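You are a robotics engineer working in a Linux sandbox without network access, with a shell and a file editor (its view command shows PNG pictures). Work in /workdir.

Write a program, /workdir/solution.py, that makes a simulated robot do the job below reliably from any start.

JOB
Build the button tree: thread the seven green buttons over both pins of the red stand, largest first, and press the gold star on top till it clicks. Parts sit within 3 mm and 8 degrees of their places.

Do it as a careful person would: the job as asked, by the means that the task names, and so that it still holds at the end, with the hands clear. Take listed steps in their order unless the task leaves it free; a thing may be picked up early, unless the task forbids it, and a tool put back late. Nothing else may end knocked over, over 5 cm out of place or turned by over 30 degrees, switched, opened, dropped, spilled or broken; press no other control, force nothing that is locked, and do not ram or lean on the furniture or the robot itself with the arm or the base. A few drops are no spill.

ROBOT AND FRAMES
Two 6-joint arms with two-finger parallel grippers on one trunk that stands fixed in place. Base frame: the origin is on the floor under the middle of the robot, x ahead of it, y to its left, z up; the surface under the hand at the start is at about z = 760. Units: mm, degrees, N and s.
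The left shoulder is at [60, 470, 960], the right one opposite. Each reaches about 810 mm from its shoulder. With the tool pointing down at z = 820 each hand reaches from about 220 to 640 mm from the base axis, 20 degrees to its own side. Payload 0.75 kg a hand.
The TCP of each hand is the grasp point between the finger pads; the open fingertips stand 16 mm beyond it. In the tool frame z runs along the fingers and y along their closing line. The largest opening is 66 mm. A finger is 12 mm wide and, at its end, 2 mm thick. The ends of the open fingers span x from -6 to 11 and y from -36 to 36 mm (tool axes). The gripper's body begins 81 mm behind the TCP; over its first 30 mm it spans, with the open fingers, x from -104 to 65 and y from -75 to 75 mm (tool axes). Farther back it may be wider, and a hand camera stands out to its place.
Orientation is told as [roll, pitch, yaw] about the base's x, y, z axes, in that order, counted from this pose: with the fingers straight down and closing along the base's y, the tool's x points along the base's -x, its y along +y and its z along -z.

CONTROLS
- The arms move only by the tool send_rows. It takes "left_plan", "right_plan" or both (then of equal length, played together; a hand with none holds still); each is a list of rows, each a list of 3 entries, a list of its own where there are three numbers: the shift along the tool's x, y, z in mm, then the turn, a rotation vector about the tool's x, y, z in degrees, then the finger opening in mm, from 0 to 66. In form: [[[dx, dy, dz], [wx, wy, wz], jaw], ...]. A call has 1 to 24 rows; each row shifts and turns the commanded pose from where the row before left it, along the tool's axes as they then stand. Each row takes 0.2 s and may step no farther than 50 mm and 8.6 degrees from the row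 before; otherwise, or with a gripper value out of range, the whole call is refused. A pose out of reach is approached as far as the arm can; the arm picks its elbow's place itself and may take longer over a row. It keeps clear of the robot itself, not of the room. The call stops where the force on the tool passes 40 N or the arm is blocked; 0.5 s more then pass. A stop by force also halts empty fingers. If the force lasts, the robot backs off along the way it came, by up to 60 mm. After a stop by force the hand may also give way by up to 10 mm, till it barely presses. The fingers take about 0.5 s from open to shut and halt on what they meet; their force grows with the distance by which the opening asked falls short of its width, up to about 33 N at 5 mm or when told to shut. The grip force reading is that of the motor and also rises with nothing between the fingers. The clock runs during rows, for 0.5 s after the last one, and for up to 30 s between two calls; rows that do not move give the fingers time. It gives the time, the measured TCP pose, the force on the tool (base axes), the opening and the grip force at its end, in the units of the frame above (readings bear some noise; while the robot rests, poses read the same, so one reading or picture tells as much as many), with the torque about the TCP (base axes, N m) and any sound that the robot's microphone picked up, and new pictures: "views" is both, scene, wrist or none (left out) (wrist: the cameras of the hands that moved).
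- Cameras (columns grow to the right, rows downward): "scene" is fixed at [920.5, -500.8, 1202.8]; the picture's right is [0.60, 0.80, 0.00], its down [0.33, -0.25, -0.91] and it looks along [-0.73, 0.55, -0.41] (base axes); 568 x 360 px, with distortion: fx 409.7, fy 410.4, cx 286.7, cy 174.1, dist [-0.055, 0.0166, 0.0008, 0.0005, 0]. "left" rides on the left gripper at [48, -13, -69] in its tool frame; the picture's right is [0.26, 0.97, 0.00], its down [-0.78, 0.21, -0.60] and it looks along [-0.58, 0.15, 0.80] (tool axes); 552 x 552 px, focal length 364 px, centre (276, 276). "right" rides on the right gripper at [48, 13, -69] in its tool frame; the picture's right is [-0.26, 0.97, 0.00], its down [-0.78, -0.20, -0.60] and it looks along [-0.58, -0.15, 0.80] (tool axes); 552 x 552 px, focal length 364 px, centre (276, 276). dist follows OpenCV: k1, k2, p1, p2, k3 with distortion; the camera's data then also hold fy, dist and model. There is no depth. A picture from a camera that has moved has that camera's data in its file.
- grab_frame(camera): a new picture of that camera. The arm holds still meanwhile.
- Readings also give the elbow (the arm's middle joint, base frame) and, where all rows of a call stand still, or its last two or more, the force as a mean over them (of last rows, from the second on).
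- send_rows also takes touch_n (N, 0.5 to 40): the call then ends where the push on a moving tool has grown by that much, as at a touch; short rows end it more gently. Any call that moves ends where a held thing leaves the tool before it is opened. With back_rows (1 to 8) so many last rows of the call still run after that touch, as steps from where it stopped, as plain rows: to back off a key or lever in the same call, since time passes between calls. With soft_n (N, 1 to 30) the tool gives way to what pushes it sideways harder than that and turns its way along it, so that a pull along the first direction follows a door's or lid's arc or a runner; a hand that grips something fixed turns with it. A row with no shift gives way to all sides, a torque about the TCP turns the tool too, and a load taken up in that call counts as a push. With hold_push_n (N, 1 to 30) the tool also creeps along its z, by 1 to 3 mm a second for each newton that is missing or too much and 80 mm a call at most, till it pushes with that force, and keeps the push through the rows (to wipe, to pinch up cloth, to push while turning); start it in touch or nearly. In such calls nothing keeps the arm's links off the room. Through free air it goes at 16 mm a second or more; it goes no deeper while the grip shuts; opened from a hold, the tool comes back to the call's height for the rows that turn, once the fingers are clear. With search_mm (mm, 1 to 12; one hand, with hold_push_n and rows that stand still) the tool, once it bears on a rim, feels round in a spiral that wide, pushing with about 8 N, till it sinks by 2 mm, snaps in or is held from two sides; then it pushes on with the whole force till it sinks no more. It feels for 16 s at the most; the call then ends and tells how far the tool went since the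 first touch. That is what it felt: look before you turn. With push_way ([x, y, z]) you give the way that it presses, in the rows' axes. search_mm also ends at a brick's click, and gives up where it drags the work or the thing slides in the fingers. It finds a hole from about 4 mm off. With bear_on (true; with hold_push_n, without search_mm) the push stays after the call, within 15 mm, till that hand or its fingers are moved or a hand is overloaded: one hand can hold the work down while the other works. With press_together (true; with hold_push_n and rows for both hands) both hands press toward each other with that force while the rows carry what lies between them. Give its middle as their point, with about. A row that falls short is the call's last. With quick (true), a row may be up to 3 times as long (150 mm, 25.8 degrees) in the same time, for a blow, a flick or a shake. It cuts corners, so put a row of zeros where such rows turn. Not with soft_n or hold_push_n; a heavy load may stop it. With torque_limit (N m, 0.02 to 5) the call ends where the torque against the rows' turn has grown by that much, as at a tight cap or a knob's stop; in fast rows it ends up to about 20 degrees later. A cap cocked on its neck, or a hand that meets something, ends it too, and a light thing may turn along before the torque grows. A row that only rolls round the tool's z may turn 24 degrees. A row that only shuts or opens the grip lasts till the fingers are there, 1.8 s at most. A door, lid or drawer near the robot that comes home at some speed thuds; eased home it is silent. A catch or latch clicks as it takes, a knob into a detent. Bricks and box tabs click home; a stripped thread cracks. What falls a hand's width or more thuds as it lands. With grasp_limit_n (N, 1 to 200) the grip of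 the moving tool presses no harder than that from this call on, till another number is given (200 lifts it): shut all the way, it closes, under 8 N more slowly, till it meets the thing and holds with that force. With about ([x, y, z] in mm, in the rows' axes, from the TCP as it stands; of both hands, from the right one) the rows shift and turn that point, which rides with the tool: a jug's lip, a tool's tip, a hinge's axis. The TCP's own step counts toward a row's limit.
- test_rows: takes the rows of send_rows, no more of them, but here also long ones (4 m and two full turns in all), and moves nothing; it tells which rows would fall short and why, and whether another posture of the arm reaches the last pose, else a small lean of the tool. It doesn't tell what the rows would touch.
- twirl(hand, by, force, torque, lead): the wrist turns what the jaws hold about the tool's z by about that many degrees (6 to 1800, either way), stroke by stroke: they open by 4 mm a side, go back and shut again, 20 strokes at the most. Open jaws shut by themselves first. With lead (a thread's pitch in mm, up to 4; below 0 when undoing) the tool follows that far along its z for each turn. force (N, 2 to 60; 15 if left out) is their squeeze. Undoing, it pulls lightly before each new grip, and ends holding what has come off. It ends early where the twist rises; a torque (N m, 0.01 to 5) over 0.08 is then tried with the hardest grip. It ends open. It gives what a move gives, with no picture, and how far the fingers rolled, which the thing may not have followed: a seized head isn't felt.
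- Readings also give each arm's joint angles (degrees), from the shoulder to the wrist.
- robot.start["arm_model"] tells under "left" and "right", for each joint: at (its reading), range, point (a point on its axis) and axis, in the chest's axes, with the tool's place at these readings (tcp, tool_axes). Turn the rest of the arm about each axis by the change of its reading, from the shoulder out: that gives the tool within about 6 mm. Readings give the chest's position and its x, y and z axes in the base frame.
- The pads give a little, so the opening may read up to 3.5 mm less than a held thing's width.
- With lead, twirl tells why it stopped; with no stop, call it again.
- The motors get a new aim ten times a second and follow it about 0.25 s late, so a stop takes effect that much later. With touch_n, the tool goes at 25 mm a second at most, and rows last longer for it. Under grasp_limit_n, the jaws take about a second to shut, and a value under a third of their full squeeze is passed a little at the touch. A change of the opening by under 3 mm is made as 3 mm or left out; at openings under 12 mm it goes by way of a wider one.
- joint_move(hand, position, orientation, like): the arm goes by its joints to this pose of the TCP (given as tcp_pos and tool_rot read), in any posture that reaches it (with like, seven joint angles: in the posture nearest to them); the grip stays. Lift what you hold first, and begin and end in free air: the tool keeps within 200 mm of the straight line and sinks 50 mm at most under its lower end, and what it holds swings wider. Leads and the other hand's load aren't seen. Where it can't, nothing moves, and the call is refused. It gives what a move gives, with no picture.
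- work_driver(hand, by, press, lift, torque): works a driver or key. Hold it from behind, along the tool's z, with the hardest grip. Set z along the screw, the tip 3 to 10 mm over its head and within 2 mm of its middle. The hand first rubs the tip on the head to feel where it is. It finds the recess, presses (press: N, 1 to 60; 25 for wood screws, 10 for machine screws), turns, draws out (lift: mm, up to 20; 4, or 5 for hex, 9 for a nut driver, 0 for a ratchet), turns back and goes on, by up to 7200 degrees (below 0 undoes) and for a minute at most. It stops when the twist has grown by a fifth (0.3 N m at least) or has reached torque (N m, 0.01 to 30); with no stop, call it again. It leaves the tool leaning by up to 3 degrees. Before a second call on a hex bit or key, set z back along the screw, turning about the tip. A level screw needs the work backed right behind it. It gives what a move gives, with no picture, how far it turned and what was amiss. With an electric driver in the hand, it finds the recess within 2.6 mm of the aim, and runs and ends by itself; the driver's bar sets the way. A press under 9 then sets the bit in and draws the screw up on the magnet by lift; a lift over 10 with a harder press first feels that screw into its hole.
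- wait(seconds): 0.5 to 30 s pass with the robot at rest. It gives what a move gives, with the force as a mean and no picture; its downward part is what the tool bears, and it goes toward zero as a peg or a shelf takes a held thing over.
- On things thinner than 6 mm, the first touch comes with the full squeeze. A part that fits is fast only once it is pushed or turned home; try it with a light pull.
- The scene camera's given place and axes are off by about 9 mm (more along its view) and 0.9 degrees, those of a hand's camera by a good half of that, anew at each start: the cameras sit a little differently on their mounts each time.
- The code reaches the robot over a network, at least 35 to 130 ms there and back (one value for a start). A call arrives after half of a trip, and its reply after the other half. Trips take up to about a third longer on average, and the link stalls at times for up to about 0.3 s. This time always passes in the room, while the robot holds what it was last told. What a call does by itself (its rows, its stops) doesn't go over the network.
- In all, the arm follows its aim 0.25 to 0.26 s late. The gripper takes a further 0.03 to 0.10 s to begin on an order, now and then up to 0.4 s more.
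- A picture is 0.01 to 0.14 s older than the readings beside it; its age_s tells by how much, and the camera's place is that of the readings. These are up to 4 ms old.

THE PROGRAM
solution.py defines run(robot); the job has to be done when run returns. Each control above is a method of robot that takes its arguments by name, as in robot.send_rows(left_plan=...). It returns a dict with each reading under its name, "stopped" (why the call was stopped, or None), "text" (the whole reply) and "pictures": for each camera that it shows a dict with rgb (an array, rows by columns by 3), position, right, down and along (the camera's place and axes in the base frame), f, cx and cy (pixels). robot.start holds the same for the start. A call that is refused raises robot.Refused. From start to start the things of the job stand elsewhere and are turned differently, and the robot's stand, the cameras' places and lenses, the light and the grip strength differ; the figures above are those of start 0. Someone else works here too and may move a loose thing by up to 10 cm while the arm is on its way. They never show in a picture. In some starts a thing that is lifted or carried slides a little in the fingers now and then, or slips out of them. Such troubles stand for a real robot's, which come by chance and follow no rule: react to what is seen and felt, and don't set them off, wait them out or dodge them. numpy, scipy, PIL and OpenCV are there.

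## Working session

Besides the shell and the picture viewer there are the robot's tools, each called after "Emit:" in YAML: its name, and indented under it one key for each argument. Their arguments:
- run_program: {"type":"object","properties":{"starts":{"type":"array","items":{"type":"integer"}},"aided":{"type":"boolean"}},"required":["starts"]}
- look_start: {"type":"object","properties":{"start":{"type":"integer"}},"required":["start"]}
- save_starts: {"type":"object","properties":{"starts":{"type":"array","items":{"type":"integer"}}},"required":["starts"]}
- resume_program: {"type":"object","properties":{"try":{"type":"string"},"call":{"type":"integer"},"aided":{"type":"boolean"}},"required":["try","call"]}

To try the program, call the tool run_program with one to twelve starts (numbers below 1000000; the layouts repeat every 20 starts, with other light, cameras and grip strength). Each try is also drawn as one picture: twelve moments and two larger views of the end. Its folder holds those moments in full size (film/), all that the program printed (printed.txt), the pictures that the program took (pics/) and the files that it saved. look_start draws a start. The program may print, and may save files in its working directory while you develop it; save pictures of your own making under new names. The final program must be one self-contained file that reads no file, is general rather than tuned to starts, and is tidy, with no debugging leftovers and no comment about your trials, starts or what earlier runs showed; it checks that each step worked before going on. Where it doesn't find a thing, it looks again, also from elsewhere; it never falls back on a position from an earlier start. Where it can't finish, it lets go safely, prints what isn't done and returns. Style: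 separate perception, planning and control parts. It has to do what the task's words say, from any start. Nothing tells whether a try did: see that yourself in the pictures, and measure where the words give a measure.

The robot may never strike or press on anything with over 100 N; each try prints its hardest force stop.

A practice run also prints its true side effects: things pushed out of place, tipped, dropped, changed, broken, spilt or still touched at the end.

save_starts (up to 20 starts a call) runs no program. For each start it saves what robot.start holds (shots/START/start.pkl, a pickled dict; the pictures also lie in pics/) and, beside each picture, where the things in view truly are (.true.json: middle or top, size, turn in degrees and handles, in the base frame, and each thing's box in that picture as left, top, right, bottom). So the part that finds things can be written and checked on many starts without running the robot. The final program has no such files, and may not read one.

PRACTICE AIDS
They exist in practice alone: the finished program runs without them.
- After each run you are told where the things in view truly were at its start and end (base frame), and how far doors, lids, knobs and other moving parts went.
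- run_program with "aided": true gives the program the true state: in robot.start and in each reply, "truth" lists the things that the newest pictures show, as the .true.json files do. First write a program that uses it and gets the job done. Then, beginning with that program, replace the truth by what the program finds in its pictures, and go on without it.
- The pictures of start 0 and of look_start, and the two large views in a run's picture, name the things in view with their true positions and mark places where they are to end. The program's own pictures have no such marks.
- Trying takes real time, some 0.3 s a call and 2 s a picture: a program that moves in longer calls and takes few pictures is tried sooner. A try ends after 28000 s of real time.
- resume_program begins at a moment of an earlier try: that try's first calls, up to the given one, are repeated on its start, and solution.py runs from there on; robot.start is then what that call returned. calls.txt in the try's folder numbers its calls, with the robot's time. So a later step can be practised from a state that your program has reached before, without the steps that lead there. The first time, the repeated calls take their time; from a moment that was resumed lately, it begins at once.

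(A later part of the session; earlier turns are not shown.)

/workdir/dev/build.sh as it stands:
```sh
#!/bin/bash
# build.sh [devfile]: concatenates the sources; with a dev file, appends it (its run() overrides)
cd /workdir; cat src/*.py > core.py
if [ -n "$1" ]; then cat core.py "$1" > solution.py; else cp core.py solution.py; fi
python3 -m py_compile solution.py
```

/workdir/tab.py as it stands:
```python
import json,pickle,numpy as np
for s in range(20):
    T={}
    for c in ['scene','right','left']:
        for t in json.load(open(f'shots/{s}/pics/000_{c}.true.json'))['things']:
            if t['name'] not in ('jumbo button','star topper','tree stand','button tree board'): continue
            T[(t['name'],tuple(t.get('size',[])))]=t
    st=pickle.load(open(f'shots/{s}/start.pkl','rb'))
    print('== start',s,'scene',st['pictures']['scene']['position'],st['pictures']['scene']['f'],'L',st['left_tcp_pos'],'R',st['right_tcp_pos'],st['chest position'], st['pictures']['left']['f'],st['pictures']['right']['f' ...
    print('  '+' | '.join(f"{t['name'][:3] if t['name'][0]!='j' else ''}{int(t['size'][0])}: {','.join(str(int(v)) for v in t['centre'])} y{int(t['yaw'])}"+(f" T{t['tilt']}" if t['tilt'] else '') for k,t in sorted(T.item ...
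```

```bash
cd /workdir && cat src/40_planning.py
```

```text
# ------------------------------------------------------------------ planning

# A hold is the part's pose in the tool's frame; only final holds serve for threading.
Holds = namedtuple('Holds', 'poses widths costs final')
Plan = namedtuple('Plan', 'side hold width spot')    # spot: where to lay the part down, or None for the pins

HOVER = 35.0    # the height from which the hand comes straight down


def hand_boxes(gap):
    """Boxes round the hand, as low and high corners in the tool's frame with y taken positive."""
    half = gap / 2
    return np.array([[[-4, half, 6], [10, half + 5.5, 16]], [[-7, half, -10], [13, half + 12, 6]],
                     [[-11, half, -35], [19, half + 22, -10]], [[-20, half, -81], [30, half + 38, -35]],
                     [[25, 0, -95], [72, 36, -58]], [[-104, 0, -111], [65, 75, -81]], [[-70, 0, -230], [70, 60, -111]]])


def lifted(poses, height):
    poses = np.array(poses)
    poses[..., 2, 3] += height
    return poses


def opening_for(width):
    return np.minimum(FULL_GAP, width + 14)


def button_holds(width):
    """Holds by the rim, with the fingertips' lowest corner just above the underside."""
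    holds = []
    for lean, heading in itertools.product(np.arange(-20, 71, 5), np.arange(0, 360, 7.5)):
        anchor = np.mean(FINGER_TIP_X) + 4.2 * np.clip(lean / 25, -1, 1)
        height = 1 - BUTTON_THICKNESS / 2 + max((x - anchor) * np.sin(np.radians(lean)) for x in FINGER_TIP_X)
        pose = frame([anchor, 0, FINGER_TIP_Z]) @ inverse(frame(height * UP, tool_axes(heading, lean)))
        holds.append((pose, width, 0.15 * abs(lean - 22), lean <= 40))
    return Holds(*map(np.array, zip(*holds)))


def star_holds():
    """Holds by the hub with the camera on its side are final; those by the points only move the star about."""
    def hold(place, axes, depth):
        return frame([np.mean(FINGER_TIP_X), 0, FINGER_TIP_Z - depth]) @ inverse(frame(place, axes))

    holds = []
    for face, lean, roll, depth in itertools.product((0, 180), range(50, 121, 10), range(-30, 31, 10), (7, 4)):
        cost = 0.15 * abs(lean - 85) + 0.1 * abs(roll) + (7 - depth)
        holds += [(hold(6 * UP, tool_axes(face + roll, lean), depth), HUB_DIAMETER, cost, lean <= 100),
                  (hold(6 * UP, tool_axes(face + roll, -lean), depth), HUB_DIAMETER, cost + 2, False)]
    point = STAR_OUTER * rotation([-72, 0, 0]) @ UP + STAR_MIDDLE * UP
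    top = STAR_MIDDLE + STAR_OUTER
    for face, turn, lean in itertools.product((0, 180), range(0, 360, 90), range(-30, 41, 10)):
        axes = rotation(face * UP) @ rotation([0, 90, 0]) @ tool_axes(turn, lean)
        height, width = (top / 2, top) if turn % 180 else (point[2], 2 * point[1])
        holds.append((hold(height * UP, axes, 3), width, 8 + 0.1 * abs(lean), False))
    return Holds(*map(np.array, zip(*holds)))


def laid_down(part, spots, holds):
    """The tool's poses for laying a part on spots; a steeply held button is tipped, to keep the hand up."""
    if part is STAR:
        return spots @ np.linalg.inv(holds)
    tips = np.maximum(0, np.degrees(np.arccos(-holds[..., 2, 2])) - 42)
    poses = spots @ np.linalg.inv(holds)
    across, places = poses[..., :3, 1], np.broadcast_to(spots[..., :3, 3], poses.shape[:-2] + (3,))
    turns = Rotation.from_rotvec((across * tips[..., None]).reshape(-1, 3), degrees=True).as_matrix()
    poses[..., :3, 3] -= places
    poses[..., :3, :] = turns.reshape(poses.shape[:-2] + (3, 3)) @ poses[..., :3, :]
    poses[..., :3, 3] += places
    return lifted(poses, part.reach * np.sin(np.radians(tips)))


class Planner:
    """Chooses viewpoints, holds and routes, given where the stand and the loose parts are."""

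    PLENTY = 20.0    # a margin beyond this is no better

    def __init__(self, rig):
        self.rig, self.loose, self.stacked = rig, {}, []
        self.holds = {part: star_holds() if part is STAR else button_holds(part.width) for part in PARTS}
        self.main = None

    def seat(self, part):
        """The part's place on the tree."""
        height = TRUNK_HEIGHT + BUTTON_THICKNESS * PARTS.index(part) - part.underside
        return shifted(self.rig.stand, height * UP)

    def _balls(self, without):
        """Everything that stands in the way, as the middles and radii of balls."""
        stand = np.vstack([np.c_[ring(POT_RADIUS - 12, DISC_HEIGHT - 10, count=10), np.full(10, 13)],
                           np.c_[ring(POT_RADIUS + 2, 6, count=12), np.full(12, 12)],
                           [[0, 0, z, 9] for z in np.arange(LONG_PIN - 7, DISC_HEIGHT, -8)]])
        bodies = [(self.rig.stand, stand)] + [(self.seat(part), part.balls) for part in self.stacked]
        bodies += [(pose, part.balls) for part, pose in self.loose.items() if part is not without]
        return np.vstack([np.c_[transform(pose, balls[:, :3]), balls[:, 3]] for pose, balls in bodies])

    def on_board(self, points, margin):
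        local = transform(inverse(self.rig.stand), points)[..., :2]
        low, high = np.transpose(BOARD_AREA)
        return np.all((local > low + margin) & (local < high - margin), -1)

    def _height(self, poses, points):
        """How far the lowest of some points of the tool is above board, table or the robot's deck."""
        places = np.einsum('nij,mj->nmi', poses[:, :3, :3], points) + poses[:, None, :3, 3]
        ground = np.where(self.on_board(places, -1.0), BOARD_Z, TABLE_Z)
        return np.min(places[..., 2] - np.where(places[..., 0] < DECK_X, DECK_Z, ground), 1)

    def room(self, side, poses, gap, without=None, load=None, with_tips=True):
        """The clearance of the hand, its load (points in the tool's frame) and the forearm, for many poses."""
        boxes, balls = hand_boxes(gap), self._balls(without)
        corners = np.array([corner for box in boxes[0 if with_tips else 3:]
                            for corner in itertools.product(box[:, 0], [*box[:, 1], *-box[:, 1]], box[:, 2])])
        if load is not None:
            corners = np.vstack([corners, load])
            boxes = np.vstack([boxes, [[load.min(0) * [1, 0, 1], np.maximum(load.max(0), [-99, -load[:, 1].min(), -99])]]])
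        local = np.einsum('nji,nmj->nmi', poses[:, :3, :3], balls[:, :3] - poses[:, None, :3, 3])
        local[..., 1] = np.abs(local[..., 1])
        gaps = [np.min(np.linalg.norm(np.maximum(0, np.maximum(low - local, local - high)), axis=-1) - balls[:, 3], 1)
                for low, high in boxes]
        chain = self.rig.chains[side]
        arm = np.linspace(chain.wrist(poses), np.broadcast_to(chain.shoulder, (len(poses), 3)), 20)
        gaps.append(np.linalg.norm(arm - transform(self.rig.stand, LONG_PIN * UP), axis=-1).min(0) - 40)
        return np.min([*gaps, self._height(poses, corners) - 4], axis=0)

    def _merit(self, side, part, poses, widths):
        """The least margin in coming down on each pose from above; only those over 0 will do."""
        shape, chain = poses.shape[:-2], self.rig.chains[side]
        poses, widths = poses.reshape(-1, 4, 4), np.broadcast_to(widths, shape).ravel()
        merits = np.minimum(np.minimum(chain.ease(poses), chain.ease(lifted(poses, HOVER))), self.PLENTY)
        for width in np.unique(widths):
            gap = opening_for(width)
            tips = np.array(list(itertools.product(FINGER_TIP_X, np.array([-gap, -width, width, gap]) / 2, [FINGER_TIP_Z])))
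            for margin in (lambda some: 8 * (self._height(some, tips) + 1.5),
                           lambda some: 1.5 * (self.room(side, some, gap, part, with_tips=False) - 3),
                           lambda some: 1.5 * (self.room(side, lifted(some, HOVER), gap, part, with_tips=False) - 3)):
                good = (merits > 0) & (widths == width)
                if good.any():
                    merits[good] = np.minimum(merits[good], margin(poses[good]))
        return merits.reshape(shape)

    def threading(self, part, holds):
        """For each hold: the margin in threading the part, the cost of the posture, and the part's turn."""
        chain, seat = self.rig.chains[self.main], self.seat(part)
        rise = self.rig.stand[2, 3] + LONG_PIN + 20 - seat[2, 3] - part.underside
        poses = np.array([spun(seat, turn) for turn in (0, 180)])[:, None] @ np.linalg.inv(holds)
        askew = heading_of(np.moveaxis(poses[..., :3, 1], -1, 0)) - 90 - heading_of(seat[:3, 3] - chain.shoulder)
        askew = np.abs((askew + 180) % 360 - 180)
        merits = np.min([chain.ease(poses), chain.ease(lifted(poses, rise)), 75 - askew], axis=0).clip(max=self.PLENTY)
        best = np.argmax(merits - 0.06 * askew, axis=0), np.arange(len(holds))
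        return merits[best], 0.06 * askew[best], 180 * best[0]

    def plan(self, part):
        """The best way to take a loose part: straight to the pins, or to a spot from which that can be done."""
        def worth(merits, costs):
            return np.where(merits > 0, merits + 10 - costs, -np.inf)

        holds = self.holds[part]
        onward, awkward, _ = self.threading(part, holds.poses)
        onward = np.where(holds.final, onward, 0.0)
        final, costs = np.flatnonzero(onward > 0), holds.costs + awkward
        picks = {side: self._merit(side, part, self.loose[part] @ np.linalg.inv(holds.poses), holds.widths)
                 for side in SIDES}
        direct = worth(np.minimum(picks[self.main], onward), costs) + 12
        k = np.argmax(direct)
        best, plan = direct[k], Plan(self.main, holds.poses[k], holds.widths[k], None)
        for spots in self._spots(part):
            if best > 18:
                break
            poses = spots[:, None] @ np.linalg.inv(holds.poses[final])
            later = np.minimum(self._merit(self.main, part, poses, holds.widths[final]), onward[final])
            later = worth(later, costs[final]).max(1, initial=-np.inf)
            spots, later = spots[later > best], later[later > best]
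            for side in SIDES if len(spots) else ():
                usable = np.argsort(-worth(picks[side], holds.costs))[:min(80, np.sum(picks[side] > 0))]
                now = self._merit(side, part, laid_down(part, spots[:, None], holds.poses[usable]), holds.widths[usable])
                now = worth(np.minimum(now, picks[side][usable]), holds.costs[usable])
                both = np.minimum(now, later[:, None]) + 0.05 * (np.maximum(now, later[:, None]) - 30)
                if both.max(initial=-np.inf) > best:
                    spot, k = np.unravel_index(np.argmax(both), both.shape)
                    best, plan = both[spot, k], Plan(side, holds.poses[usable[k]], holds.widths[usable[k]], spots[spot])
        return plan if best > -np.inf else None

    def _spots(self, part):
        """Yields free, flat places on the board, the best first, each as the part's poses in all its turns."""
        grid = np.array(list(itertools.product(np.arange(-140, 60, 5), np.arange(-300, 301, 10), [0])))
        places, balls = transform(self.rig.stand, grid), self._balls(part)
        free = np.min(np.linalg.norm(places[:, None, :2] - balls[:, :2], axis=-1) - balls[:, 3], 1) - part.reach
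        aside = np.abs(places[:, 1] - 60 * SIDES[self.main])
        rating = np.where(self.on_board(places, part.reach + 6) & (free > 10),
                          np.minimum(free, 45) - 0.15 * aside - 0.1 * places[:, 0], -np.inf)
        while rating.max() > -np.inf:
            place = places[np.argmax(rating)]
            yield np.array([spun(frame([*place[:2], BOARD_Z]), yaw) @ part.lying
                            for yaw in range(0, 360 if part is STAR else 180, 15)])
            rating[np.linalg.norm(places - place, axis=1) < 40] = -np.inf

    def resting_place(self, side, part, hold, width):
        """Where an arm can best lay down what it holds, or None."""
        spots = np.array(list(self._spots(part))).reshape(-1, 4, 4)
        merits = self._merit(side, part, laid_down(part, spots, hold), width)
        return spots[np.argmax(merits)] if merits.max(initial=0) > 0 else None

    def vantage(self, side, target, distance, turn, lean):
        """A pose that shows the target ahead of the fingers, from as near as the arm gets, or None."""
        chain, mount = self.rig.chains[side], self.rig.mounts[side]
        poses = []
        for step in range(16):
            axes = tool_axes(heading_of(target - chain.shoulder) + turn, lean + 1.5 * step)
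            poses.append(frame(target - axes @ transform(mount, (distance + 6 * step) * np.array([0, -0.24, 0.97])), axes))
        poses = np.array(poses)
        good = (chain.ease(poses) > 8) & (self.room(side, poses, FULL_GAP) > 18)
        return poses[np.argmax(good)] if good.any() else None

    def _raised(self, side, pose, height):
        """The pose brought up to a height, and toward the shoulder if the arm's reach asks for it."""
        chain = self.rig.chains[side]
        pose = lifted(pose, max(0.0, height - pose[2, 3]))
        inward = unit((chain.shoulder - chain.wrist(pose)) * [1, 1, 0])
        return shifted(pose, inward * 1.3 * max(0.0, 10 - chain.slack(pose)))

    def route(self, side, start, goal, gap, without=None, load=None):
        """The lowest clear way between two poses, as legs of joint angles."""
        chain, best = self.rig.chains[side], None
        for height in (0, 840, 900, 970, 1010, 1060):
            stops = [start] + [self._raised(side, pose, height) for pose in (start, goal) if pose[2, 3] < height - 5]
            stops += [goal]
            legs = []
            for first, second in zip(stops, stops[1:]):
                ends = chain.angles(np.array([first, second]))
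                count = max(np.abs(ends[1] - ends[0]).max() / 7, np.linalg.norm((second - first)[:3, 3]) / 35)
                legs.append(np.linspace(*ends, int(count) + 2)[1:])
            poses = np.array([start] + [chain.pose(angles) for angles in np.vstack(legs)])
            room = self.room(side, poses, gap, without, load)
            away = [np.linalg.norm((poses - end)[:, :2, 3], axis=1) for end in (start, goal)]
            needed = np.min([np.full(len(poses), 22.0), room[0] + 0.2 * away[0], room[-1] + 0.2 * away[1]], axis=0)
            shortfall = np.max(needed - room)
            if best is None or shortfall < best[0] - 1:
                best = shortfall, legs
            if shortfall < 2:
                break
        return best[1]
```

```bash
cd /workdir && cat src/50_control.py src/60_job.py
```

```text
# ------------------------------------------------------------------- control

class Arm:
    """Moves one arm in true poses, making up for the joints' sag and friction."""

    FRICTION = np.array([0.33, 0.72, 0.33, 0.0, 0.0, 0.25])    # half the dead band of each joint
    SHOULDER, WRIST = 1, [3, 4]

    def __init__(self, robot, rig, side):
        self.robot, self.rig, self.side, self.chain = robot, rig, side, rig.chains[side]
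        self.sounds = []
        self._read(robot.start)
        self.command = self.motors.copy()
        self.sag, self.way = np.zeros(6), np.zeros(6)
        self.jaw = self.gap

    def _read(self, reply):
        """Merges the joint and tool readings into finer motor angles than either gives."""
        self.reply = reply
        angles = np.array(reply[self.side + '_joint angles'], float)[self.chain.used]
        roll, pitch, yaw = reply[self.side + '_tool_rot']
        axes = rotation([0, 0, yaw]) @ rotation([0, pitch, 0]) @ rotation([roll, 0, 0]) @ TOOL_DOWN
        pose, slopes = self.chain.jacobian(angles)
        weights = np.repeat([1 / 0.1, 1 / 0.04], 3)
        error = difference(frame(reply[self.side + '_tcp_pos'], axes), pose)
        self.motors = angles + np.linalg.lstsq(np.vstack([slopes * weights[:, None], np.eye(6) / 0.035]),
                                               np.r_[error * weights, np.zeros(6)], rcond=None)[0]
        self.gap = float(reply[self.side + '_finger_gap'])
        self.force = np.array(reply[self.side + '_force'], float)

    @property
    def angles(self):
        return self.motors + self.rig.offsets[self.side]

    @property
    def pose(self):
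        return self.chain.pose(self.angles)

    def view(self):
        return View(self.rig, self.side, self.motors, self.gap, self.reply['pictures'][self.side])

    def _send(self, commands, rest=0, look=False, **options):
        """Plays motor commands, one to a row, then rests."""
        rows, pose = [], self.chain.pose(self.command)
        for command in commands:
            goal = self.chain.pose(command)
            step = inverse(pose) @ goal
            count = int(max(np.linalg.norm(step[:3, 3]) / 48, np.linalg.norm(rotation_vector(step[:3, :3])) / 8.4)) + 1
            whole, start = difference(goal, pose), pose
            for k in range(count):
                goal = nudged(start, whole * (k + 1) / count)
                step, pose = inverse(pose) @ goal, goal
                rows.append([step[:3, 3].tolist(), rotation_vector(step[:3, :3]).tolist(), self.jaw])
            self.command = command
        rows += [[[0, 0, 0], [0, 0, 0], self.jaw]] * rest
        while rows:
            batch, rows = rows[:24], rows[24:]
            pictures = {'views': 'wrist'} if look and not rows else {}
            self._read(self.robot.send_rows(**{self.side + '_plan': batch}, **pictures, **options))
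            if self.reply['stopped'] or 'out of reach' in self.reply['text']:
                self.command = self.motors + self.sag
                raise Setback(f"the {self.side} arm was stopped: {self.reply['stopped'] or 'out of reach'}")

    def follow(self, path, look=False, rest=1, learn=True):
        """Runs through true joint angles, leading each joint by its lag."""
        commands, last, before = [], self.motors, self.motors
        for angles in path:
            motors = angles - self.rig.offsets[self.side]
            moving = np.abs(motors - last) > 0.06
            self.way = np.where(moving, np.sign(motors - last), self.way)
            last = np.where(moving, motors, last)
            commands.append(motors + self.sag + self.way * self.FRICTION)
        self._send(commands, rest, look)
        if learn:
            lag = self.command - self.motors - self.way * self.FRICTION
            driven = np.abs(last - before) > 0.15
            self.sag = np.where(driven, self.sag + 0.7 * np.clip(lag - self.sag, -1.5, 1.5), self.sag)

    def travel(self, legs, **options):
        """Runs a route, coming nearly to rest at its corners."""
        self.follow([angles for leg in legs for angles in (*leg, leg[-1])], **options)

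    def line(self, goal, step=25.0, **options):
        """A straight move, for short ways that are known to be free."""
        start = self.pose
        whole = difference(goal, start)
        count = int(max(np.linalg.norm(whole[:3]) / step, np.linalg.norm(whole[3:]) / 6)) + 1
        if self.chain.slack(goal) < 1:
            raise Setback(f'a pose is out of the {self.side} arm\'s reach')
        self.follow(self.chain.angles(np.array([nudged(start, whole * (k + 1) / count) for k in range(count)])), **options)

    def settle(self, goal, within=1.5, tries=3):
        for _ in range(tries):
            if np.linalg.norm(difference(goal, self.pose)[:3]) < within:
                break
            self.line(goal)

    def look(self):
        self._send([], rest=1, look=True)
        return self.view()

    def grip(self, opening, rest=3, look=False):
        self.jaw = float(np.clip(opening, 0, FULL_GAP))
        self._send([], rest, look)

    def _dipped(self, angles, point, height):
        """The angles after the shoulder alone has brought a point of the tool to a height."""
        angles = angles.copy()
        for _ in range(3):
            pose, points, axes = self.chain.solve_forward(angles)
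            place = transform(pose, point)
            rate = np.radians(np.cross(axes[self.SHOULDER], place - points[self.SHOULDER]))[2]
            angles[self.SHOULDER] += (height - place[2]) / rate
        return angles

    def landing(self, angles, point, height):
        return transform(self.chain.pose(self._dipped(angles, point, height)), point)

    def dip(self, point, height, learn=True):
        """Raises or lowers by the shoulder alone: the other joints stay stuck and don't wander."""
        change = self._dipped(self.angles, point, height)[self.SHOULDER] - self.angles[self.SHOULDER]
        joint, before = self.SHOULDER, self.motors[self.SHOULDER]
        self.way[joint] = np.sign(change)
        lead = self.way[joint] * self.FRICTION[joint]
        command = self.command.copy()
        command[joint] = before + change + self.sag[joint] + lead
        count = int(abs(change) / 0.4) + 1
        self._send(np.linspace(self.command, command, count + 1)[1:], rest=1)
        if learn:
            self.sag[joint] += 0.7 * (self.command[joint] - self.motors[joint] - lead - self.sag[joint])

    def aim(self, point, goal, within=0.35, tries=8):
        """Trims the wrist till a dip would bring a point of the tool onto the goal; gives the miss.

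        The wrist's joints stick and then jump, so each is first drawn back and then sent
        to its angle, which it reaches alike each time.
        """
        for attempt in range(tries + 1):
            miss = (goal - self.landing(self.angles, point, goal[2]))[:2]
            if np.linalg.norm(miss) < within or attempt == tries:
                break
            place = transform(self.pose, point)
            slopes = np.array([(goal - self.landing(self.angles + 0.1 * np.eye(6)[k], point, goal[2]))[:2] - miss
                               for k in self.WRIST]).T / -0.1
            change = np.linalg.solve(slopes.T @ slopes + 0.01 * np.eye(2), slopes.T @ miss)
            away, back, trimmed = self.command.copy(), self.command.copy(), []
            for k, turn, lever in zip(self.WRIST, np.clip(change, -2, 2), np.linalg.norm(slopes, axis=0)):
                if abs(turn) * lever > 0.5 * within:
                    rise = transform(self.chain.pose(self.angles + np.eye(6)[k]), point)[2] - place[2]
                    back[k] = self.motors[k] + turn + self.sag[k]
                    away[k] = back[k] + np.copysign(1.0, rise)
                    trimmed.append(k)
            self._send([away, away, back], rest=1)
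            self.sag[trimmed] += 0.7 * (self.command - self.motors - self.sag)[trimmed]
        return np.linalg.norm(miss)


class Setback(Exception):
    """A step didn't work out; the job takes stock and tries again."""


# ------------------------------------------------------------------- the job

class Job:
    """Takes the parts to the tree one by one, checking each step and starting over after a setback."""

    SURVEY = ((260, 350), (410, 350), (400, 120), (260, 110))    # x, and y toward the arm's own side
    ATTEMPTS = 10

    def __init__(self, robot):
        self.rig = Rig(robot.start)
        self.planner = Planner(self.rig)
        self.arms = {side: Arm(robot, self.rig, side) for side in SIDES}
        self.held = None    # the arm, the part and its pose in the tool

    @property
    def main(self):
        return self.arms[self.planner.main]

    @property
    def tree(self):
        return self.rig.stand, tree_solids(len(self.planner.stacked))

    def go(self, arm, goal, part=None, look=False):
        """Takes an arm to a pose by a clear route; gives the view from there if asked to."""
        if self.rig.stand is None:
            arm.line(goal, step=45, look=look)
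        else:
            load = transform(self.held[2], np.vstack(part.solids)[::5]) if self.held and self.held[0] is arm else None
            arm.travel(self.planner.route(arm.side, arm.pose, goal, max(arm.gap, arm.jaw), part, load), look=look)
        return arm.view() if look else None

    def park(self, arm):
        home = frame([290, 430 * SIDES[arm.side], 1010], TOOL_DOWN)
        if np.linalg.norm(difference(home, arm.pose)) > 40:
            self.go(arm, home)

    def use(self, side):
        """Gives an arm, with the other one out of its way."""
        for arm in self.arms.values():
            if arm.side != side:
                self.park(arm)
        return self.arms[side]

    def survey(self, shift=(0, 0), turn=0):
        views = []
        for side, way in SIDES.items():
            arm = self.use(side)
            arm.jaw = FULL_GAP
            for x, y in self.SURVEY:
                goal = frame([x + shift[0], way * (y + shift[1]), 1020], tool_axes(-way * (14 + turn), 0))
                if arm.chain.ease(goal) > 0:
                    views.append(self.go(arm, goal, look=True))
        return views

    def look_at(self, arm, target, viewpoints):
        goals = (self.planner.vantage(arm.side, target, *viewpoint) for viewpoint in viewpoints)
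        return [self.go(arm, goal, look=True) for goal in goals if goal is not None]

    def calibrate(self):
        """Finds the stand and the parts, and learns both arms' errors from views of the stand."""
        rig, views = self.rig, self.survey()
        rig.fit_fingers(views)
        if not rig.fit_disc(views):
            views += self.survey((30, -60), 20)
            if not rig.fit_disc(views):
                raise Setback('the stand was not found')
        self.planner.loose = survey_parts(views, PARTS, self.tree)
        self.planner.main = 'left' if rig.stand[1, 3] > 0 else 'right'
        close = []
        for side in sorted(SIDES, key=lambda side: side == self.planner.main):
            close += self.look_at(self.use(side), transform(rig.stand, 96 * UP),
                                  ((260, 0, 15), (230, -35, 25), (230, 35, 25)))
        rig.fit_disc(views + close)
        close += self.look_at(self.main, transform(rig.stand, 96 * UP), ((170, 25, 25), (170, -25, 25), (160, 0, 30)))
        for lean, back, up in ((65, 45, 15), (85, 35, 0)):
            goal = frame(rig.stand[:3, 3] + [-back, 0, LONG_PIN + up], tool_axes(0, lean))
            close.append(self.go(self.main, goal, look=True))
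        rig.fit_disc(views + close)
        if rig.fit_pins(views + close, close) < 0.6:
            raise Setback('the pins were not found')
        self.planner.loose = survey_parts(views, PARTS, self.tree)

    def search(self, part):
        """Looks over the whole work surface, from new places each time, till the part shows."""
        for shift, turn in (((0, 0), 0), ((30, -70), 25), ((-30, 90), -20)):
            loose = [other for other in PARTS if other not in self.planner.stacked]
            found = survey_parts(self.survey(shift, turn), loose, self.tree)
            self.planner.loose.update(found)
            if part in found:
                return
        raise Setback(f'{part.name} was not found')

    def inspect(self, part):
        """Measures a loose part from close by, with the arm that is to take it; gives the plan for it."""
        if part not in self.planner.loose:
            self.search(part)
        looked = []
        while True:
            plan, middle = self.planner.plan(part), transform(self.planner.loose[part], part.middle)
            side = plan.side if plan else 'left' if middle[1] > 0 else 'right'
            if side in looked:
                if plan is None:
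                    raise Setback(f'{part.name} lies where neither hand can take it')
                return plan
            arm = self.use(side)
            arm.jaw = FULL_GAP
            views = []
            for viewpoints in (((150, -25, 5), (140, 20, 12)), ((210, 50, 5), (210, -50, 5))):
                views = self.look_at(arm, middle, viewpoints)
                pose = locate(views, part, middle, self.tree)
                if pose is not None:
                    break
            else:
                del self.planner.loose[part]
                raise Setback(f'{part.name} is no longer where it was seen')
            self.planner.loose[part] = pose
            looked.append(side)

    def pick(self, part, plan):
        arm, pose = self.use(plan.side), self.planner.loose[part]
        arm.jaw = opening_for(part)
        view = self.go(arm, lifted(pose @ inverse(plan.hold), 35), part, look=True)
        seen = refine([view], part, pose, [1.5, 1.5, 1.5, 0.5, 0.5, 0.5], [view.hidden([self.tree])], (8, 4, 3))
        if seen.quality < 0.55 or np.linalg.norm(difference(seen.pose, pose)[:3]) > 4:
            raise Setback(f'{part.name} has moved')
        goal = shifted(pose, difference(seen.pose, pose)[:3]) @ inverse(plan.hold)
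        arm.settle(lifted(goal, 15), within=2.0)
        arm.settle(goal, within=1.5)
        arm.grip(0)
        if not -5 < arm.gap - part.width < 2:
            raise Setback(f'the fingers missed {part.name}')
        self.held = arm, part, inverse(arm.pose) @ seen.pose
        del self.planner.loose[part]
        arm.line(lifted(arm.pose, 35), step=12, look=True)
        self.check_hold()

    def check_hold(self):
        """Measures the held part again in the newest picture."""
        arm, part, hold = self.held
        if arm.gap < part.width - 6:
            self.held = None
            raise Setback(f'{part.name} slipped out of the fingers')
        hold = in_hand(arm.view(), part, hold)
        if hold is None:
            raise Setback(f'{part.name} sits askew in the fingers')
        self.held = arm, part, hold
        return hold

    def set_down(self, spot):
        arm, part, hold = self.held
        self.go(arm, lifted(spot @ inverse(hold), 35), part, look=True)
        goal = spot @ inverse(self.check_hold())
        arm.settle(lifted(goal, 12), within=3.0)
        arm.line(goal, step=6)
        arm.settle(goal, within=2.0, tries=1)
        self.release()
        self.planner.loose[part] = spot
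        arm.line(lifted(goal, 35))

    def release(self):
        arm, part, _ = self.held
        arm.grip(opening_for(part))
        self.held = None

    def thread(self):
        """Brings the held part over the pins, feels it onto them, and lowers it to its seat."""
        arm, part, hold = self.held
        seat = self.planner.seat(part)
        tips = self.rig.stand[2, 3] + LONG_PIN

        def over(height, hold):
            merit, turn, _ = self.planner.threading(part, hold[None])
            return lifted(spun(seat, turn[0]), tips + height - seat[2, 3] - part.underside) @ inverse(hold)

        self.go(arm, over(25, hold), part, look=True)
        for attempt in range(14):
            hold = self.check_hold()
            offset = 0.45 * np.sqrt(attempt) * rotation(137.5 * attempt * UP)[:, 0]
            underside = transform(hold, part.underside * UP)
            goal = shifted(over(6, hold), offset)
            arm.line(lifted(goal, 7))
            arm.settle(goal, within=1.0, tries=4)
            arm.dip(underside, tips - 12, learn=False)
            if transform(arm.pose, underside)[2] < tips - 6:
                break
            arm.line(lifted(goal, 14), look=True)
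        else:
            raise Setback(f'{part.name} did not go onto the pins')
        goal = over(seat[2, 3] + part.underside - tips, hold)
        arm.line(lifted(goal, 1), step=8)
        self.release()
        self.planner.stacked.append(part)
        arm.line(arm.pose @ frame(-60 * UP), look=True)
        print(part.name, attempt, seated(arm.view(), part, seat))

    def place(self, part):
        for _ in range(self.ATTEMPTS):
            try:
                plan = self.inspect(part)
                self.pick(part, plan)
                if plan.spot is None:
                    return self.thread()
                self.set_down(plan.spot)
            except Setback as setback:
                print(setback)
                self.recover()
        raise Setback(f'{part.name} could not be threaded')

    def recover(self):
        if self.held:
            arm, part, hold = self.held
            spot = self.planner.resting_place(arm.side, part, hold)
            self.go(arm, lifted(spot @ inverse(hold), 35), part)
            arm.line(lifted(spot @ inverse(hold), 3), step=8)
            self.release()
            self.planner.loose[part] = spot
        for arm in self.arms.values():
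            if arm.jaw == 0:
                arm.grip(FULL_GAP)


def run(robot):
    job = Job(robot)
    job.calibrate()
    for part in BUTTONS:
        job.place(part)
```

```bash
cd /workdir && cat dev/rec.py dev/u.py dev/t8.py dev/t10.py dev/x2.py; ls runs; python3 tab.py | head -60
```

```text
import pickle,cv2,numpy as np,time
class Recorder:
    def __init__(s,robot):
        s.r=robot; s.start=robot.start; s.Refused=robot.Refused; s.f=open('rec.pkl','wb'); pickle.dump(('start',{},robot.start),s.f); s.n=0
    def __getattr__(s,name):
        def call(**k):
            s.n+=1
            try: r=getattr(s.r,name)(**k)
            except s.Refused as e:
                pickle.dump((name,k,str(e)),s.f); s.f.flush(); raise
            pickle.dump((name,k,r),s.f); s.f.flush(); return r
        return call
def load(run):
    out=[]
    with open(run+'/rec.pkl','rb') as f:
        while True:
            try: out.append(pickle.load(f))
            except EOFError: return out
class End(BaseException): pass
class Replayer:
    class Refused(Exception): pass
    def __init__(s,run): s.log=load(run); s.start=s.log[0][2]; s.n=0
    def __getattr__(s,name):
        def call(**k):
            s.n+=1
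            if s.n>=len(s.log): raise End()
            n,kk,r=s.log[s.n]
            if n!=name or set(kk)!=set(k): print('DIVERGED at',s.n,n,name,set(kk),set(k)); raise End()
            if isinstance(r,str): raise s.Refused(r)
            return r
        return call
import sys,pickle,time,glob; sys.path[:0]=['/workdir','/workdir/dev']
from core import *; import rec,core
np.set_printoptions(precision=2,suppress=True,linewidth=170)
def load(run):
    start=pickle.load(open(run+'/rec.pkl','rb'))[2]; rig=Rig(start); out=[]
    for k,side,motors,gap,rgb,f,c in pickle.load(open(run+'/views.pkl','rb')):
        v=View.__new__(View); v.rig,v.side,v.motors,v.gap,v.rgb,v.focal,v.centre=rig,side,motors,gap,rgb.astype(np.float32),f,c; v.riding=False; out.append((k,v))
    vals,rig.first_guess,T=pickle.load(open(run+'/rig.pkl','rb')); rig._adopt(vals)
    S=np.array([t['centre'] for t in T if 'stand' in t['name']][0]); off=(rig.stand[:3,3]-S)*[1,1,0]
    return rig,out,T,off
def crop(v,c,half,size=300,bodies=(),pts=()):
    c=np.round(c); im=cv2.getRectSubPix(np.ascontiguousarray(v.rgb),(2*half,2*half),(float(c[0])+.5,float(c[1])+.5)); k=size/2/half
    im=cv2.resize(np.clip(im,0,255).astype(np.uint8),(size,size),interpolation=cv2.INTER_CUBIC)
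    P=[outline(v,pose,solids)[1] for pose,solids in bodies]+list(pts)
    for px in P:
        for p in px: cv2.circle(im,tuple(np.round((p-c-.5+half)*k-.5).astype(int)),1,(255,0,255),-1)
    return im
def sheet(ims,cols,name='dev/m.png'):
    ims=list(ims)
    while len(ims)%cols: ims.append(ims[0]*0)
    cv2.imwrite(name,np.vstack([np.hstack(ims[i:i+cols]) for i in range(0,len(ims),cols)])[...,::-1])
from u import *
ims=[]; out={}
for run in sorted(glob.glob('runs/008*'))[int(sys.argv[1]):int(sys.argv[2])]:
    rig,V,T,off=load(run); tree=(rig.stand,tree_solids(0))
    t0=time.time(); found=survey_parts([v for k,v in V if k=='survey'],PARTS,tree); print(run,'survey %.1fs'%(time.time()-t0))
    for part in PARTS:
        t=[t for t in T if (t['name']=='star topper' if part is STAR else t['name']=='jumbo button' and t['size'][0]==part.width)][0]
        c=np.array(t['centre'])+off; line='%2d '%part.width
        mid=[0,0,25] if part is STAR else [0,0,0]
        line+=str((transform(found[part],mid)-c).round(0)) if part in found else 'MISSING'
        vs=[v for k,v in V if k==t['name'][:4]+str(int(t['size'][0]))][:3]
        if vs:
            t0=time.time(); pose=locate(vs,part,c,tree)
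            if pose is None: line+=' NOT LOCATED'
            else:
                q=refine(vs,part,pose,[1]*6,[v.hidden([tree]) for v in vs],(3,)).quality
                line+=' | %s tilt %.1f/%d yaw %.1f q %.2f %.1fs'%((transform(pose,mid)-c).round(1),slope_of(pose),t['tilt'],(heading_of(pose[:3,1])-t['yaw']+90)%180-90,q,time.time()-t0)
                out[run,part.width]=pose
        print(line)
pickle.dump(out,open('dev/located.pkl','wb'))
from u import *
import json
# offline planning on the true layouts
def layout(n):
    start=pickle.load(open(f'shots/{n}/start.pkl','rb')); T={}
    for f in glob.glob(f'shots/{n}/pics/*.true.json'):
        j=json.load(open(f)); j=j if isinstance(j,list) else j.get('things',j.get('truth'))
        for t in j:
            if t['name'] in ('jumbo button','star topper','tree stand'): T[t['name'][:4],int(t['size'][0])]=t
    rig=Rig(start); S=np.array(T['tree',68]['centre']); rig.stand=frame([S[0],S[1],769]); pl=Planner(rig); pl.main='left' if S[1]>0 else 'right'
    for p in PARTS:
        t=T['star',40] if p is STAR else T['jumb',p.width]; c=np.array(t['centre'])
        if p is STAR:
            R=rotation((t['yaw']+YAW)*UP)@rotation([0,-t['tilt'],0]); pl.loose[p]=frame(c-R@[0,0,25],R)
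        else:
            d=c-S; e=[(d[0]-65,[1,0]),(-145-d[0],[-1,0]),(d[1]-310,[0,1]),(-310-d[1],[0,-1])]; o=max(e,key=lambda q:q[0])[1]
            pl.loose[p]=frame(c,rotation(np.cross(UP,[*o,0])*t['tilt'])@rotation((t['yaw']-90)*UP))
    return rig,pl
YAW=-90
def lean(P): return np.degrees(np.arctan2(-P[2,0],-P[2,2]))
if __name__=='__main__':
  for n in range(int(sys.argv[1]),int(sys.argv[2])):
    rig,pl=layout(n); line='%2d %s '%(n,pl.main[0]); t0=time.time()
    for p in PARTS:
        line+='| %d:'%p.width
        for k in range(3):
            plan=pl.plan(p)
            if plan is None: line+=' NONE'; break
            m=pl._merit(plan.side,p,(pl.loose[p]@inverse(plan.hold))[None],plan.width)[0]
            line+=' %s%d(%d)'%(plan.side[0],round(np.degrees(np.arccos(-plan.hold[2,2]))),m)+('' if plan.width==p.width else 'w%d'%plan.width)
            if plan.spot is None: line+='(%d)'%pl.threading(p,plan.hold[None])[0][0]; break
            pl.loose[p]=plan.spot
        del pl.loose[p]; pl.stacked.append(p)
    print(line,'%.0fs'%(time.time()-t0))
def run(robot):
    import sys; sys.path.insert(0,'/workdir/dev'); import rec,pickle,time
    robot=rec.Recorder(robot); truth=list(robot.start['truth'])
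    rig=Rig(robot.start); arms={s:Arm(robot,rig,s) for s in SIDES}; pl=Planner(rig); V=[]
    def keep(k,v): V.append((k,v)); return v
    def home(side): return frame([290,430*SIDES[side],1010],tool_axes(0,0))
    def go(a,g,**k): a.travel(pl.route(a.side,a.pose,g,a.gap),**k)
    for a in arms.values(): a.line(home(a.side),step=45)
    survey=[]
    for side,sg in SIDES.items():
        a=arms[side]
        for x,y in ((260,350),(410,350),(400,120),(260,110)):
            a.line(frame([x,y*sg,1020],tool_axes(-sg*14,0)),step=45,look=True); survey.append(keep('survey',a.view()))
        a.line(home(side),step=45)
    rig.fit_fingers(survey); print('disc',rig.fit_disc(survey),len(rig.stand_edges),rig.stand[:3,3].round(1))
    pl.main='left' if rig.stand[1,3]>0 else 'right'; close=[]
    for side,sg in SIDES.items():
        a=arms[side]; L=[(260,0,15),(230,-35,25),(230,35,25)]
        for n,(d,turn,lean) in enumerate(L+([(170,25,25),(170,-25,25),(160,0,30)] if side==pl.main else [])):
            if n==3: rig.fit_disc(survey+close)
            g=pl.vantage(side,transform(rig.stand,96*UP),d,turn,lean)
            if g is None: print('no vantage',side,n); continue
            go(a,g,look=True); close.append(keep('close',a.view()))
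        if side==pl.main:
            for lean,back,up in ((65,45,15),(85,35,0)):
                go(a,frame(rig.stand[:3,3]+[-back,0,LONG_PIN+up],tool_axes(0,lean)),look=True); close.append(keep('close',a.view()))
        go(a,home(side))
    rig.fit_disc(survey+close); print('pins',rig.fit_pins(survey+close,close),rig.stand[:3,3].round(1),heading_of(rig.stand[:3,0]))
    seen={}
    for _,_,r in rec.load('.'):
        for t in r.get('truth',[]):
            if t['name'] in ('jumbo button','star topper','tree stand'): seen[(t['name'],t['size'][0])]=t
    S=np.array([t['centre'] for t in seen.values() if 'stand' in t['name']][0]); off=(rig.stand[:3,3]-S)*[1,1,0]
    for side,sg in SIDES.items():
        a=arms[side]
        for t in seen.values():
            c=np.array(t['centre'])
            if t['name'] not in('jumbo button','star topper') or (c[1]>0)!=(sg>0): continue
            for d,turn,lean in ([(150,-25,5),(130,20,15)] if 'button' in t['name'] else [(150,-40,5),(130,0,0),(130,40,15),(120,0,30)]):
                g=pl.vantage(side,c+off,d,turn,lean)
                if g is None: print('no vantage',t['size'][0]); continue
                go(a,g,look=True); keep(t['name'][:4]+str(int(t['size'][0])),a.view())
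        go(a,home(side))
    pickle.dump([(k,v.side,v.motors,v.gap,v.rgb.astype(np.float16),v.focal,v.centre) for k,v in V],open('views.pkl','wb'))
    pickle.dump((rig.values,rig.first_guess,list(seen.values())),open('rig.pkl','wb'))
002_start1
003_start0
004_start0
004_start12
004_start3
005_start0
005_start12
006_start0
006_start12
006_start9
008_start0
008_start14
008_start17
008_start2
008_start3
008_start6
008_start9
== start 0 scene [ 920.5 -500.8 1202.8] 409.7 L [265.9, 116.3, 1070.3] R [262.3, -123.0, 1091.5] [-0.1, -0.1, 960.0] 364.1 364.1
  but620: 425,-100,769 y-90 | 25: 342,-95,774 y-166 | 30: 533,-34,773 y106 T37 | 35: 392,180,774 y-129 | 40: 375,-306,774 y-64 | 46: 350,-37,774 y111 | 52: 544,-188,771 y97 T13 | 58: 423,32,774 y-89 | sta40: 350,-178,779 y-154 T99 | tre68: 465,-100,842 y-90
== start 1 scene [1029.7  278.5 1242.7] 423.3 L [370.6, 193.6, 1031.6] R [325.9, -134.7, 1021.2] [-0.0, 0.1, 960.1] 364.1 364.1
  but620: 425,-50,769 y-90 | 25: 473,16,774 y-144 | 30: 536,129,771 y-34 T27 | 35: 523,228,774 y-86 | 40: 521,-316,774 y-70 | 46: 316,85,773 y40 T21 | 52: 504,-145,774 y-1 | 58: 356,-65,774 y35 | sta40: 458,-342,779 y48 T99 | tre68: 465,-50,842 y-90
== start 2 scene [ 952.4  319.9 1276.9] 431.5 L [268.1, 109.6, 1070.4] R [362.8, -206.8, 1024.4] [0.0, 0.1, 960.0] 364.1 364.1
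  but620: 375,-50,769 y-90 | 25: 409,174,774 y-55 | 30: 484,-338,772 y95 T34 | 35: 300,-150,774 y-82 | 40: 341,-246,774 y-90 | 46: 296,107,774 y-75 | 52: 479,185,774 y-66 | 58: 410,-137,774 y66 | sta40: 259,-258,775 y-77 T112 | tre68: 415,-50,842 y-90
== start 3 scene [ 715.2  751.4 1126.4] 466.5 L [402.5, 392.9, 1036.2] R [347.4, -51.2, 996.3] [0.1, -0.2, 959.9] 364.1 364.1
  but620: 425,50,769 y-90 | 25: 408,218,774 y-57 | 30: 536,-28,771 y140 T28 | 35: 389,134,774 y160 | 40: 317,-77,773 y19 T25 | 46: 326,156,774 y-166 | 52: 474,196,774 y-157 | 58: 370,53,774 y-20 | sta40: 334,-252,775 y-179 T90 | tre68: 465,50,842 y-90
== start 4 scene [1067.  -433.  1092.2] 439.7 L [337.2, 107.0, 1045.4] R [295.5, -195.4, 1116.9] [-0.1, 0.0, 960.0] 364.1 364.1
  but620: 425,-100,769 y-90 | 25: 408,-166,774 y-131 | 30: 451,51,774 y3 | 35: 345,-44,774 y-131 | 40: 415,-376,774 y168 | 46: 507,219,771 y78 T17 | 52: 534,7,773 y-142 T18 | 58: 509,-237,774 y45 | sta40: 425,-247,779 y-136 T99 | tre68: 465,-100,842 y-90
== start 5 scene [ 854.8 -403.3 1135.7] 413.3 L [333.8, 115.7, 1020.7] R [268.8, -107.7, 1064.1] [0.0, 0.2, 960.0] 364.1 364.1
  but620: 375,50,769 y-90 | 25: 345,-10,774 y139 | 30: 255,127,769 y35 T18 | 35: 256,67,770 y-98 T17 | 40: 276,-187,774 y47 | 46: 266,-17,773 y-35 T20 | 52: 327,242,774 y-116 | 58: 430,-62,774 y39 | sta40: 380,-182,779 y108 T99 | tre68: 415,50,842 y-90
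== start 6 scene [1013.3  467.  1261.4] 466.5 L [434.4, 338.6, 1048.3] R [279.0, -72.7, 1046.8] [0.1, -0.1, 960.1] 364.1 364.1
  25: 534,190,772 y-42 T40 | 30: 343,-67,774 y-78 | 35: 457,191,774 y-123 | 40: 496,-27,774 y-5 | 46: 354,178,774 y-81 | 52: 389,378,774 y-21 | 58: 486,-186,774 y97 | sta40: 310,84,774 y146 T85 | tre68: 465,100,842 y-90
== start 7 scene [ 403.   685.9 1234.8] 409.4 L [316.7, 157.7, 1063.5] R [330.4, -123.6, 997.8] [0.0, 0.1, 960.0] 364.1 364.1
  but620: 425,-100,769 y-90 | 25: 515,194,774 y-169 | 30: 326,-267,774 y-81 | 35: 310,30,771 y-35 T20 | 40: 404,-386,774 y106 | 46: 449,148,774 y63 | 52: 486,28,774 y98 | 58: 490,-188,774 y3 | sta40: 381,-306,779 y-100 T99 | tre68: 465,-100,842 y-90
== start 8 scene [ 944.7  331.6 1268.5] 425.1 L [318.4, 153.5, 1054.3] R [338.2, -101.5, 1042.7] [0.0, -0.0, 960.0] 364.1 364.1
  but620: 375,-50,769 y-90 | 25: 350,113,774 y-15 | 30: 362,45,774 y115 | 35: 483,217,773 y-50 T31 | 40: 381,-375,770 y86 T15 | 46: 306,-107,774 y-173 | 52: 289,-12,774 y161 | 58: 444,104,774 y-145 | sta40: 323,-242,779 y117 T99 | tre68: 415,-50,842 y-90
== start 9 scene [ 707.9 -794.7 1136.8] 417.9 L [330.1, 126.7, 1031.9] R [321.1, -146.7, 997.6] [0.0, -0.2, 960.1] 364.1 364.1
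  but620: 375,-150,769 y-90 | 25: 353,153,774 y-76 | 30: 407,-368,774 y-31 | 35: 472,-2,774 y-164 | 40: 290,-437,774 y103 | 46: 257,-21,771 y49 T15 | 52: 391,72,774 y-51 | 58: 329,-111,774 y80 | sta40: 492,-78,775 y74 T112 | tre68: 415,-150,842 y-90
== start 10 scene [ 872.1  480.9 1134.2] 466.5 L [276.7, 84.1, 1066.4] R [367.2, -198.9, 1038.9] [-0.1, -0.0, 960.0] 364.1 364.1
  but620: 375,50,769 y-90 | 25: 263,7,771 y-39 T31 | 30: 394,-251,774 y142 | 35: 271,-107,774 y13 | 40: 271,-264,773 y29 T23 | 46: 318,72,774 y-78 | 52: 329,192,774 y-116 | 58: 433,-51,774 y-49 | sta40: 465,-275,775 y-5 T112 | tre68: 415,50,842 y-90
== start 11 scene [ 772.9  438.2 1094.4] 408.4 L [287.9, 24.7, 1042.0] R [413.7, -295.3, 1046.9] [0.1, 0.2, 960.1] 364.1 364.1
  but620: 375,-100,769 y-90 | 25: 390,-2,774 y-20 | 30: 338,-376,774 y-16 | 35: 315,-162,774 y-131 | 40: 312,-297,774 y-134 | 46: 284,26,774 y-19 | 52: 469,63,774 y107 | 58: 461,-183,774 y-164 | sta40: 353,-225,779 y101 T99 | tre68: 415,-100,842 y-90
== start 12 scene [ 917.4 -421.9 1183.8] 447.5 L [268.4, 110.2, 1061.5] R [333.5, -115.2, 1032.1] [-0.0, 0.0, 959.9] 364.1 364.1
  but620: 475,50,769 y-90 | 25: 362,201,770 y-92 T28 | 30: 445,-4,774 y-130 | 35: 383,-118,774 y113 | 40: 361,-21,771 y-124 T19 | 46: 439,140,774 y40 | 52: 425,228,774 y-115 | 58: 363,-235,772 y22 T15 | sta40: 434,-179,779 y-136 T99 | tre68: 515,50,842 y-90
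== start 13 scene [1023.9  230.3 1242.7] 451.9 L [334.8, 112.4, 1039.4] R [330.0, -124.0, 997.9] [-0.2, 0.1, 960.1] 364.1 364.1
  but620: 425,-100,769 y-90 | 25: 394,164,774 y66 | 30: 341,-148,774 y79 | 35: 490,155,774 y-47 | 40: 477,-387,774 y-62 | 46: 379,-81,774 y109 | 52: 338,197,774 y3 | 58: 489,-199,774 y108 | sta40: 352,-432,770 y84 T99 | tre68: 465,-100,842 y-90
== start 14 scene [ 175.2  845.3 1127.4] 464.1 L [302.3, 185.4, 1098.0] R [346.1, -64.4, 1018.1] [-0.2, 0.0, 960.0] 364.1 364.1
  but620: 425,100,769 y-90 | 25: 395,178,774 y-93 | 30: 352,-84,774 y132 | 35: 434,-20,774 y121 | 40: 386,68,774 y-176 | 46: 355,275,774 y-173 | 52: 313,105,772 y-152 T16 | 58: 324,-204,774 y3 | sta40: 557,-211,770 y40 T99 | tre68: 465,100,842 y-90
== start 15 scene [-174.2  511.7 1191.7] 466.5 L [329.8, 127.6, 998.0] R [260.6, -125.4, 1088.9] [-0.1, -0.1, 960.1] 364.1 364.1
  but620: 475,-50,769 y-90 | 25: 499,205,774 y89 | 30: 394,-285,774 y115 | 35: 480,116,774 y54 | 40: 528,28,774 y-167 | 46: 422,-26,774 y-140 | 52: 389,76,774 y-33 | 58: 408,-172,774 y-106 | sta40: 549,-354,778 y-62 T100 | tre68: 515,-50,842 y-90
== start 16 scene [1028.7  123.6 1244.3] 466.5 L [325.4, 139.0, 1020.3] R [308.6, -173.1, 1108.2] [0.1, -0.1, 960.0] 364.1 364.1
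  but620: 425,-100,769 y-90 | 25: 339,96,774 y110 | 30: 450,-282,774 y48 | 35: 466,-203,774 y-165 | 40: 339,-338,774 y-58 | 46: 316,212,772 y-27 T18 | 52: 440,164,774 y153 | 58: 368,-98,774 y176 | sta40: 401,-359,779 y-91 T99 | tre68: 465,-100,842 y-90
== start 17 scene [ 680.5  737.7 1077.3] 453.2 L [334.5, 114.1, 997.9] R [312.7, -164.0, 1039.4] [-0.0, 0.1, 960.0] 364.1 364.1
  but620: 375,-50,769 y-90 | 25: 331,-61,774 y132 | 30: 296,38,774 y141 | 35: 489,49,771 y-106 T21 | 40: 258,-77,771 y29 T17 | 46: 321,113,774 y102 | 52: 453,262,774 y25 T20 | 58: 461,-214,774 y13 | sta40: 248,-136,770 y-176 T99 | tre68: 415,-50,842 y-90
== start 18 scene [ 957.7 -513.3 1167.5] 409.1 L [340.1, 96.6, 1018.3] R [338.0, -245.7, 1058.9] [0.1, 0.0, 959.9] 364.1 364.1
  but620: 375,0,769 y-90 | 25: 361,-105,774 y6 | 30: 485,114,772 y-86 T31 | 35: 495,24,770 y-76 T17 | 40: 300,-270,774 y61 | 46: 463,-117,774 y-161 | 52: 430,252,774 y-134 | 58: 493,-260,771 y-45 T13 | sta40: 295,43,779 y17 T99 | tre68: 415,0,842 y-90
== start 19 scene [ 916.   331.2 1151.6] 430.7 L [337.6, 104.6, 996.9] R [295.7, -195.3, 1114.1] [-0.1, 0.1, 960.0] 364.1 364.1
  but620: 375,-150,769 y-90 | 25: 307,-30,774 y-34 | 30: 392,-400,774 y118 | 35: 273,60,774 y-77 | 40: 315,-93,774 y167 | 46: 395,138,774 y-158 | 52: 484,65,773 y77 T18 | 58: 292,-188,774 y-5 | sta40: 448,-46,779 y-132 T99 | tre68: 415,-150,842 y-90
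```

View /workdir/start0/pics/000_scene.png

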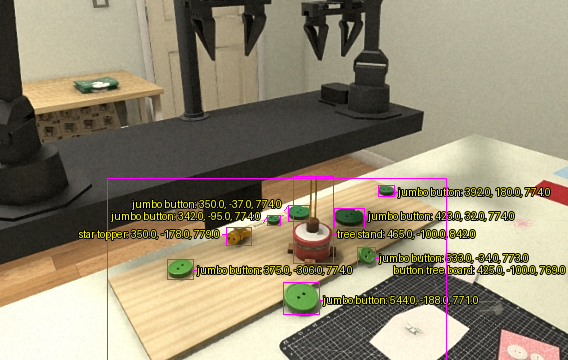

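```bash
cd /workdir && dev/build.sh && (cd dev && cd .. && PYTHONPATH=$PYTHONPATH python3 dev/t8.py 0 7 2>&1 | grep -E "^runs|^24|MISS|NOT")
```

```text
runs/008_start0 survey 2.5s
24 [ 2. -2. -6.] | [-0.2 -0.1 -0.3] tilt 99.0/99 yaw -0.0 q 0.82 0.9s
runs/008_start14 survey 2.4s
24 [-7.  3.  3.] | [-4.2 -2.2 -1.5] tilt 98.0/99 yaw -0.1 q 0.81 0.9s
runs/008_start17 survey 2.3s
24 [-2.  1.  3.] | [-0.8  1.1  0.8] tilt 98.8/99 yaw 0.1 q 0.83 0.9s
runs/008_start2 survey 2.3s
24 [-2. -0. -2.] NOT LOCATED
runs/008_start3 survey 2.4s
24 [ 1. -1. -1.] | [ 0.4 -1.4 -0. ] tilt 90.3/90 yaw -0.1 q 0.88 0.9s
runs/008_start6 survey 2.1s
58 [ 2. -0.  0.] NOT LOCATED
24 [0. 1. 1.] | [0.1 0.3 1.4] tilt 86.1/85 yaw 1.2 q 0.80 0.9s
runs/008_start9 survey 1.9s
24 [-1.  3. -2.] | [-0.5  2.4 -1.9] tilt 112.3/112 yaw 2.0 q 0.77 0.1s
```

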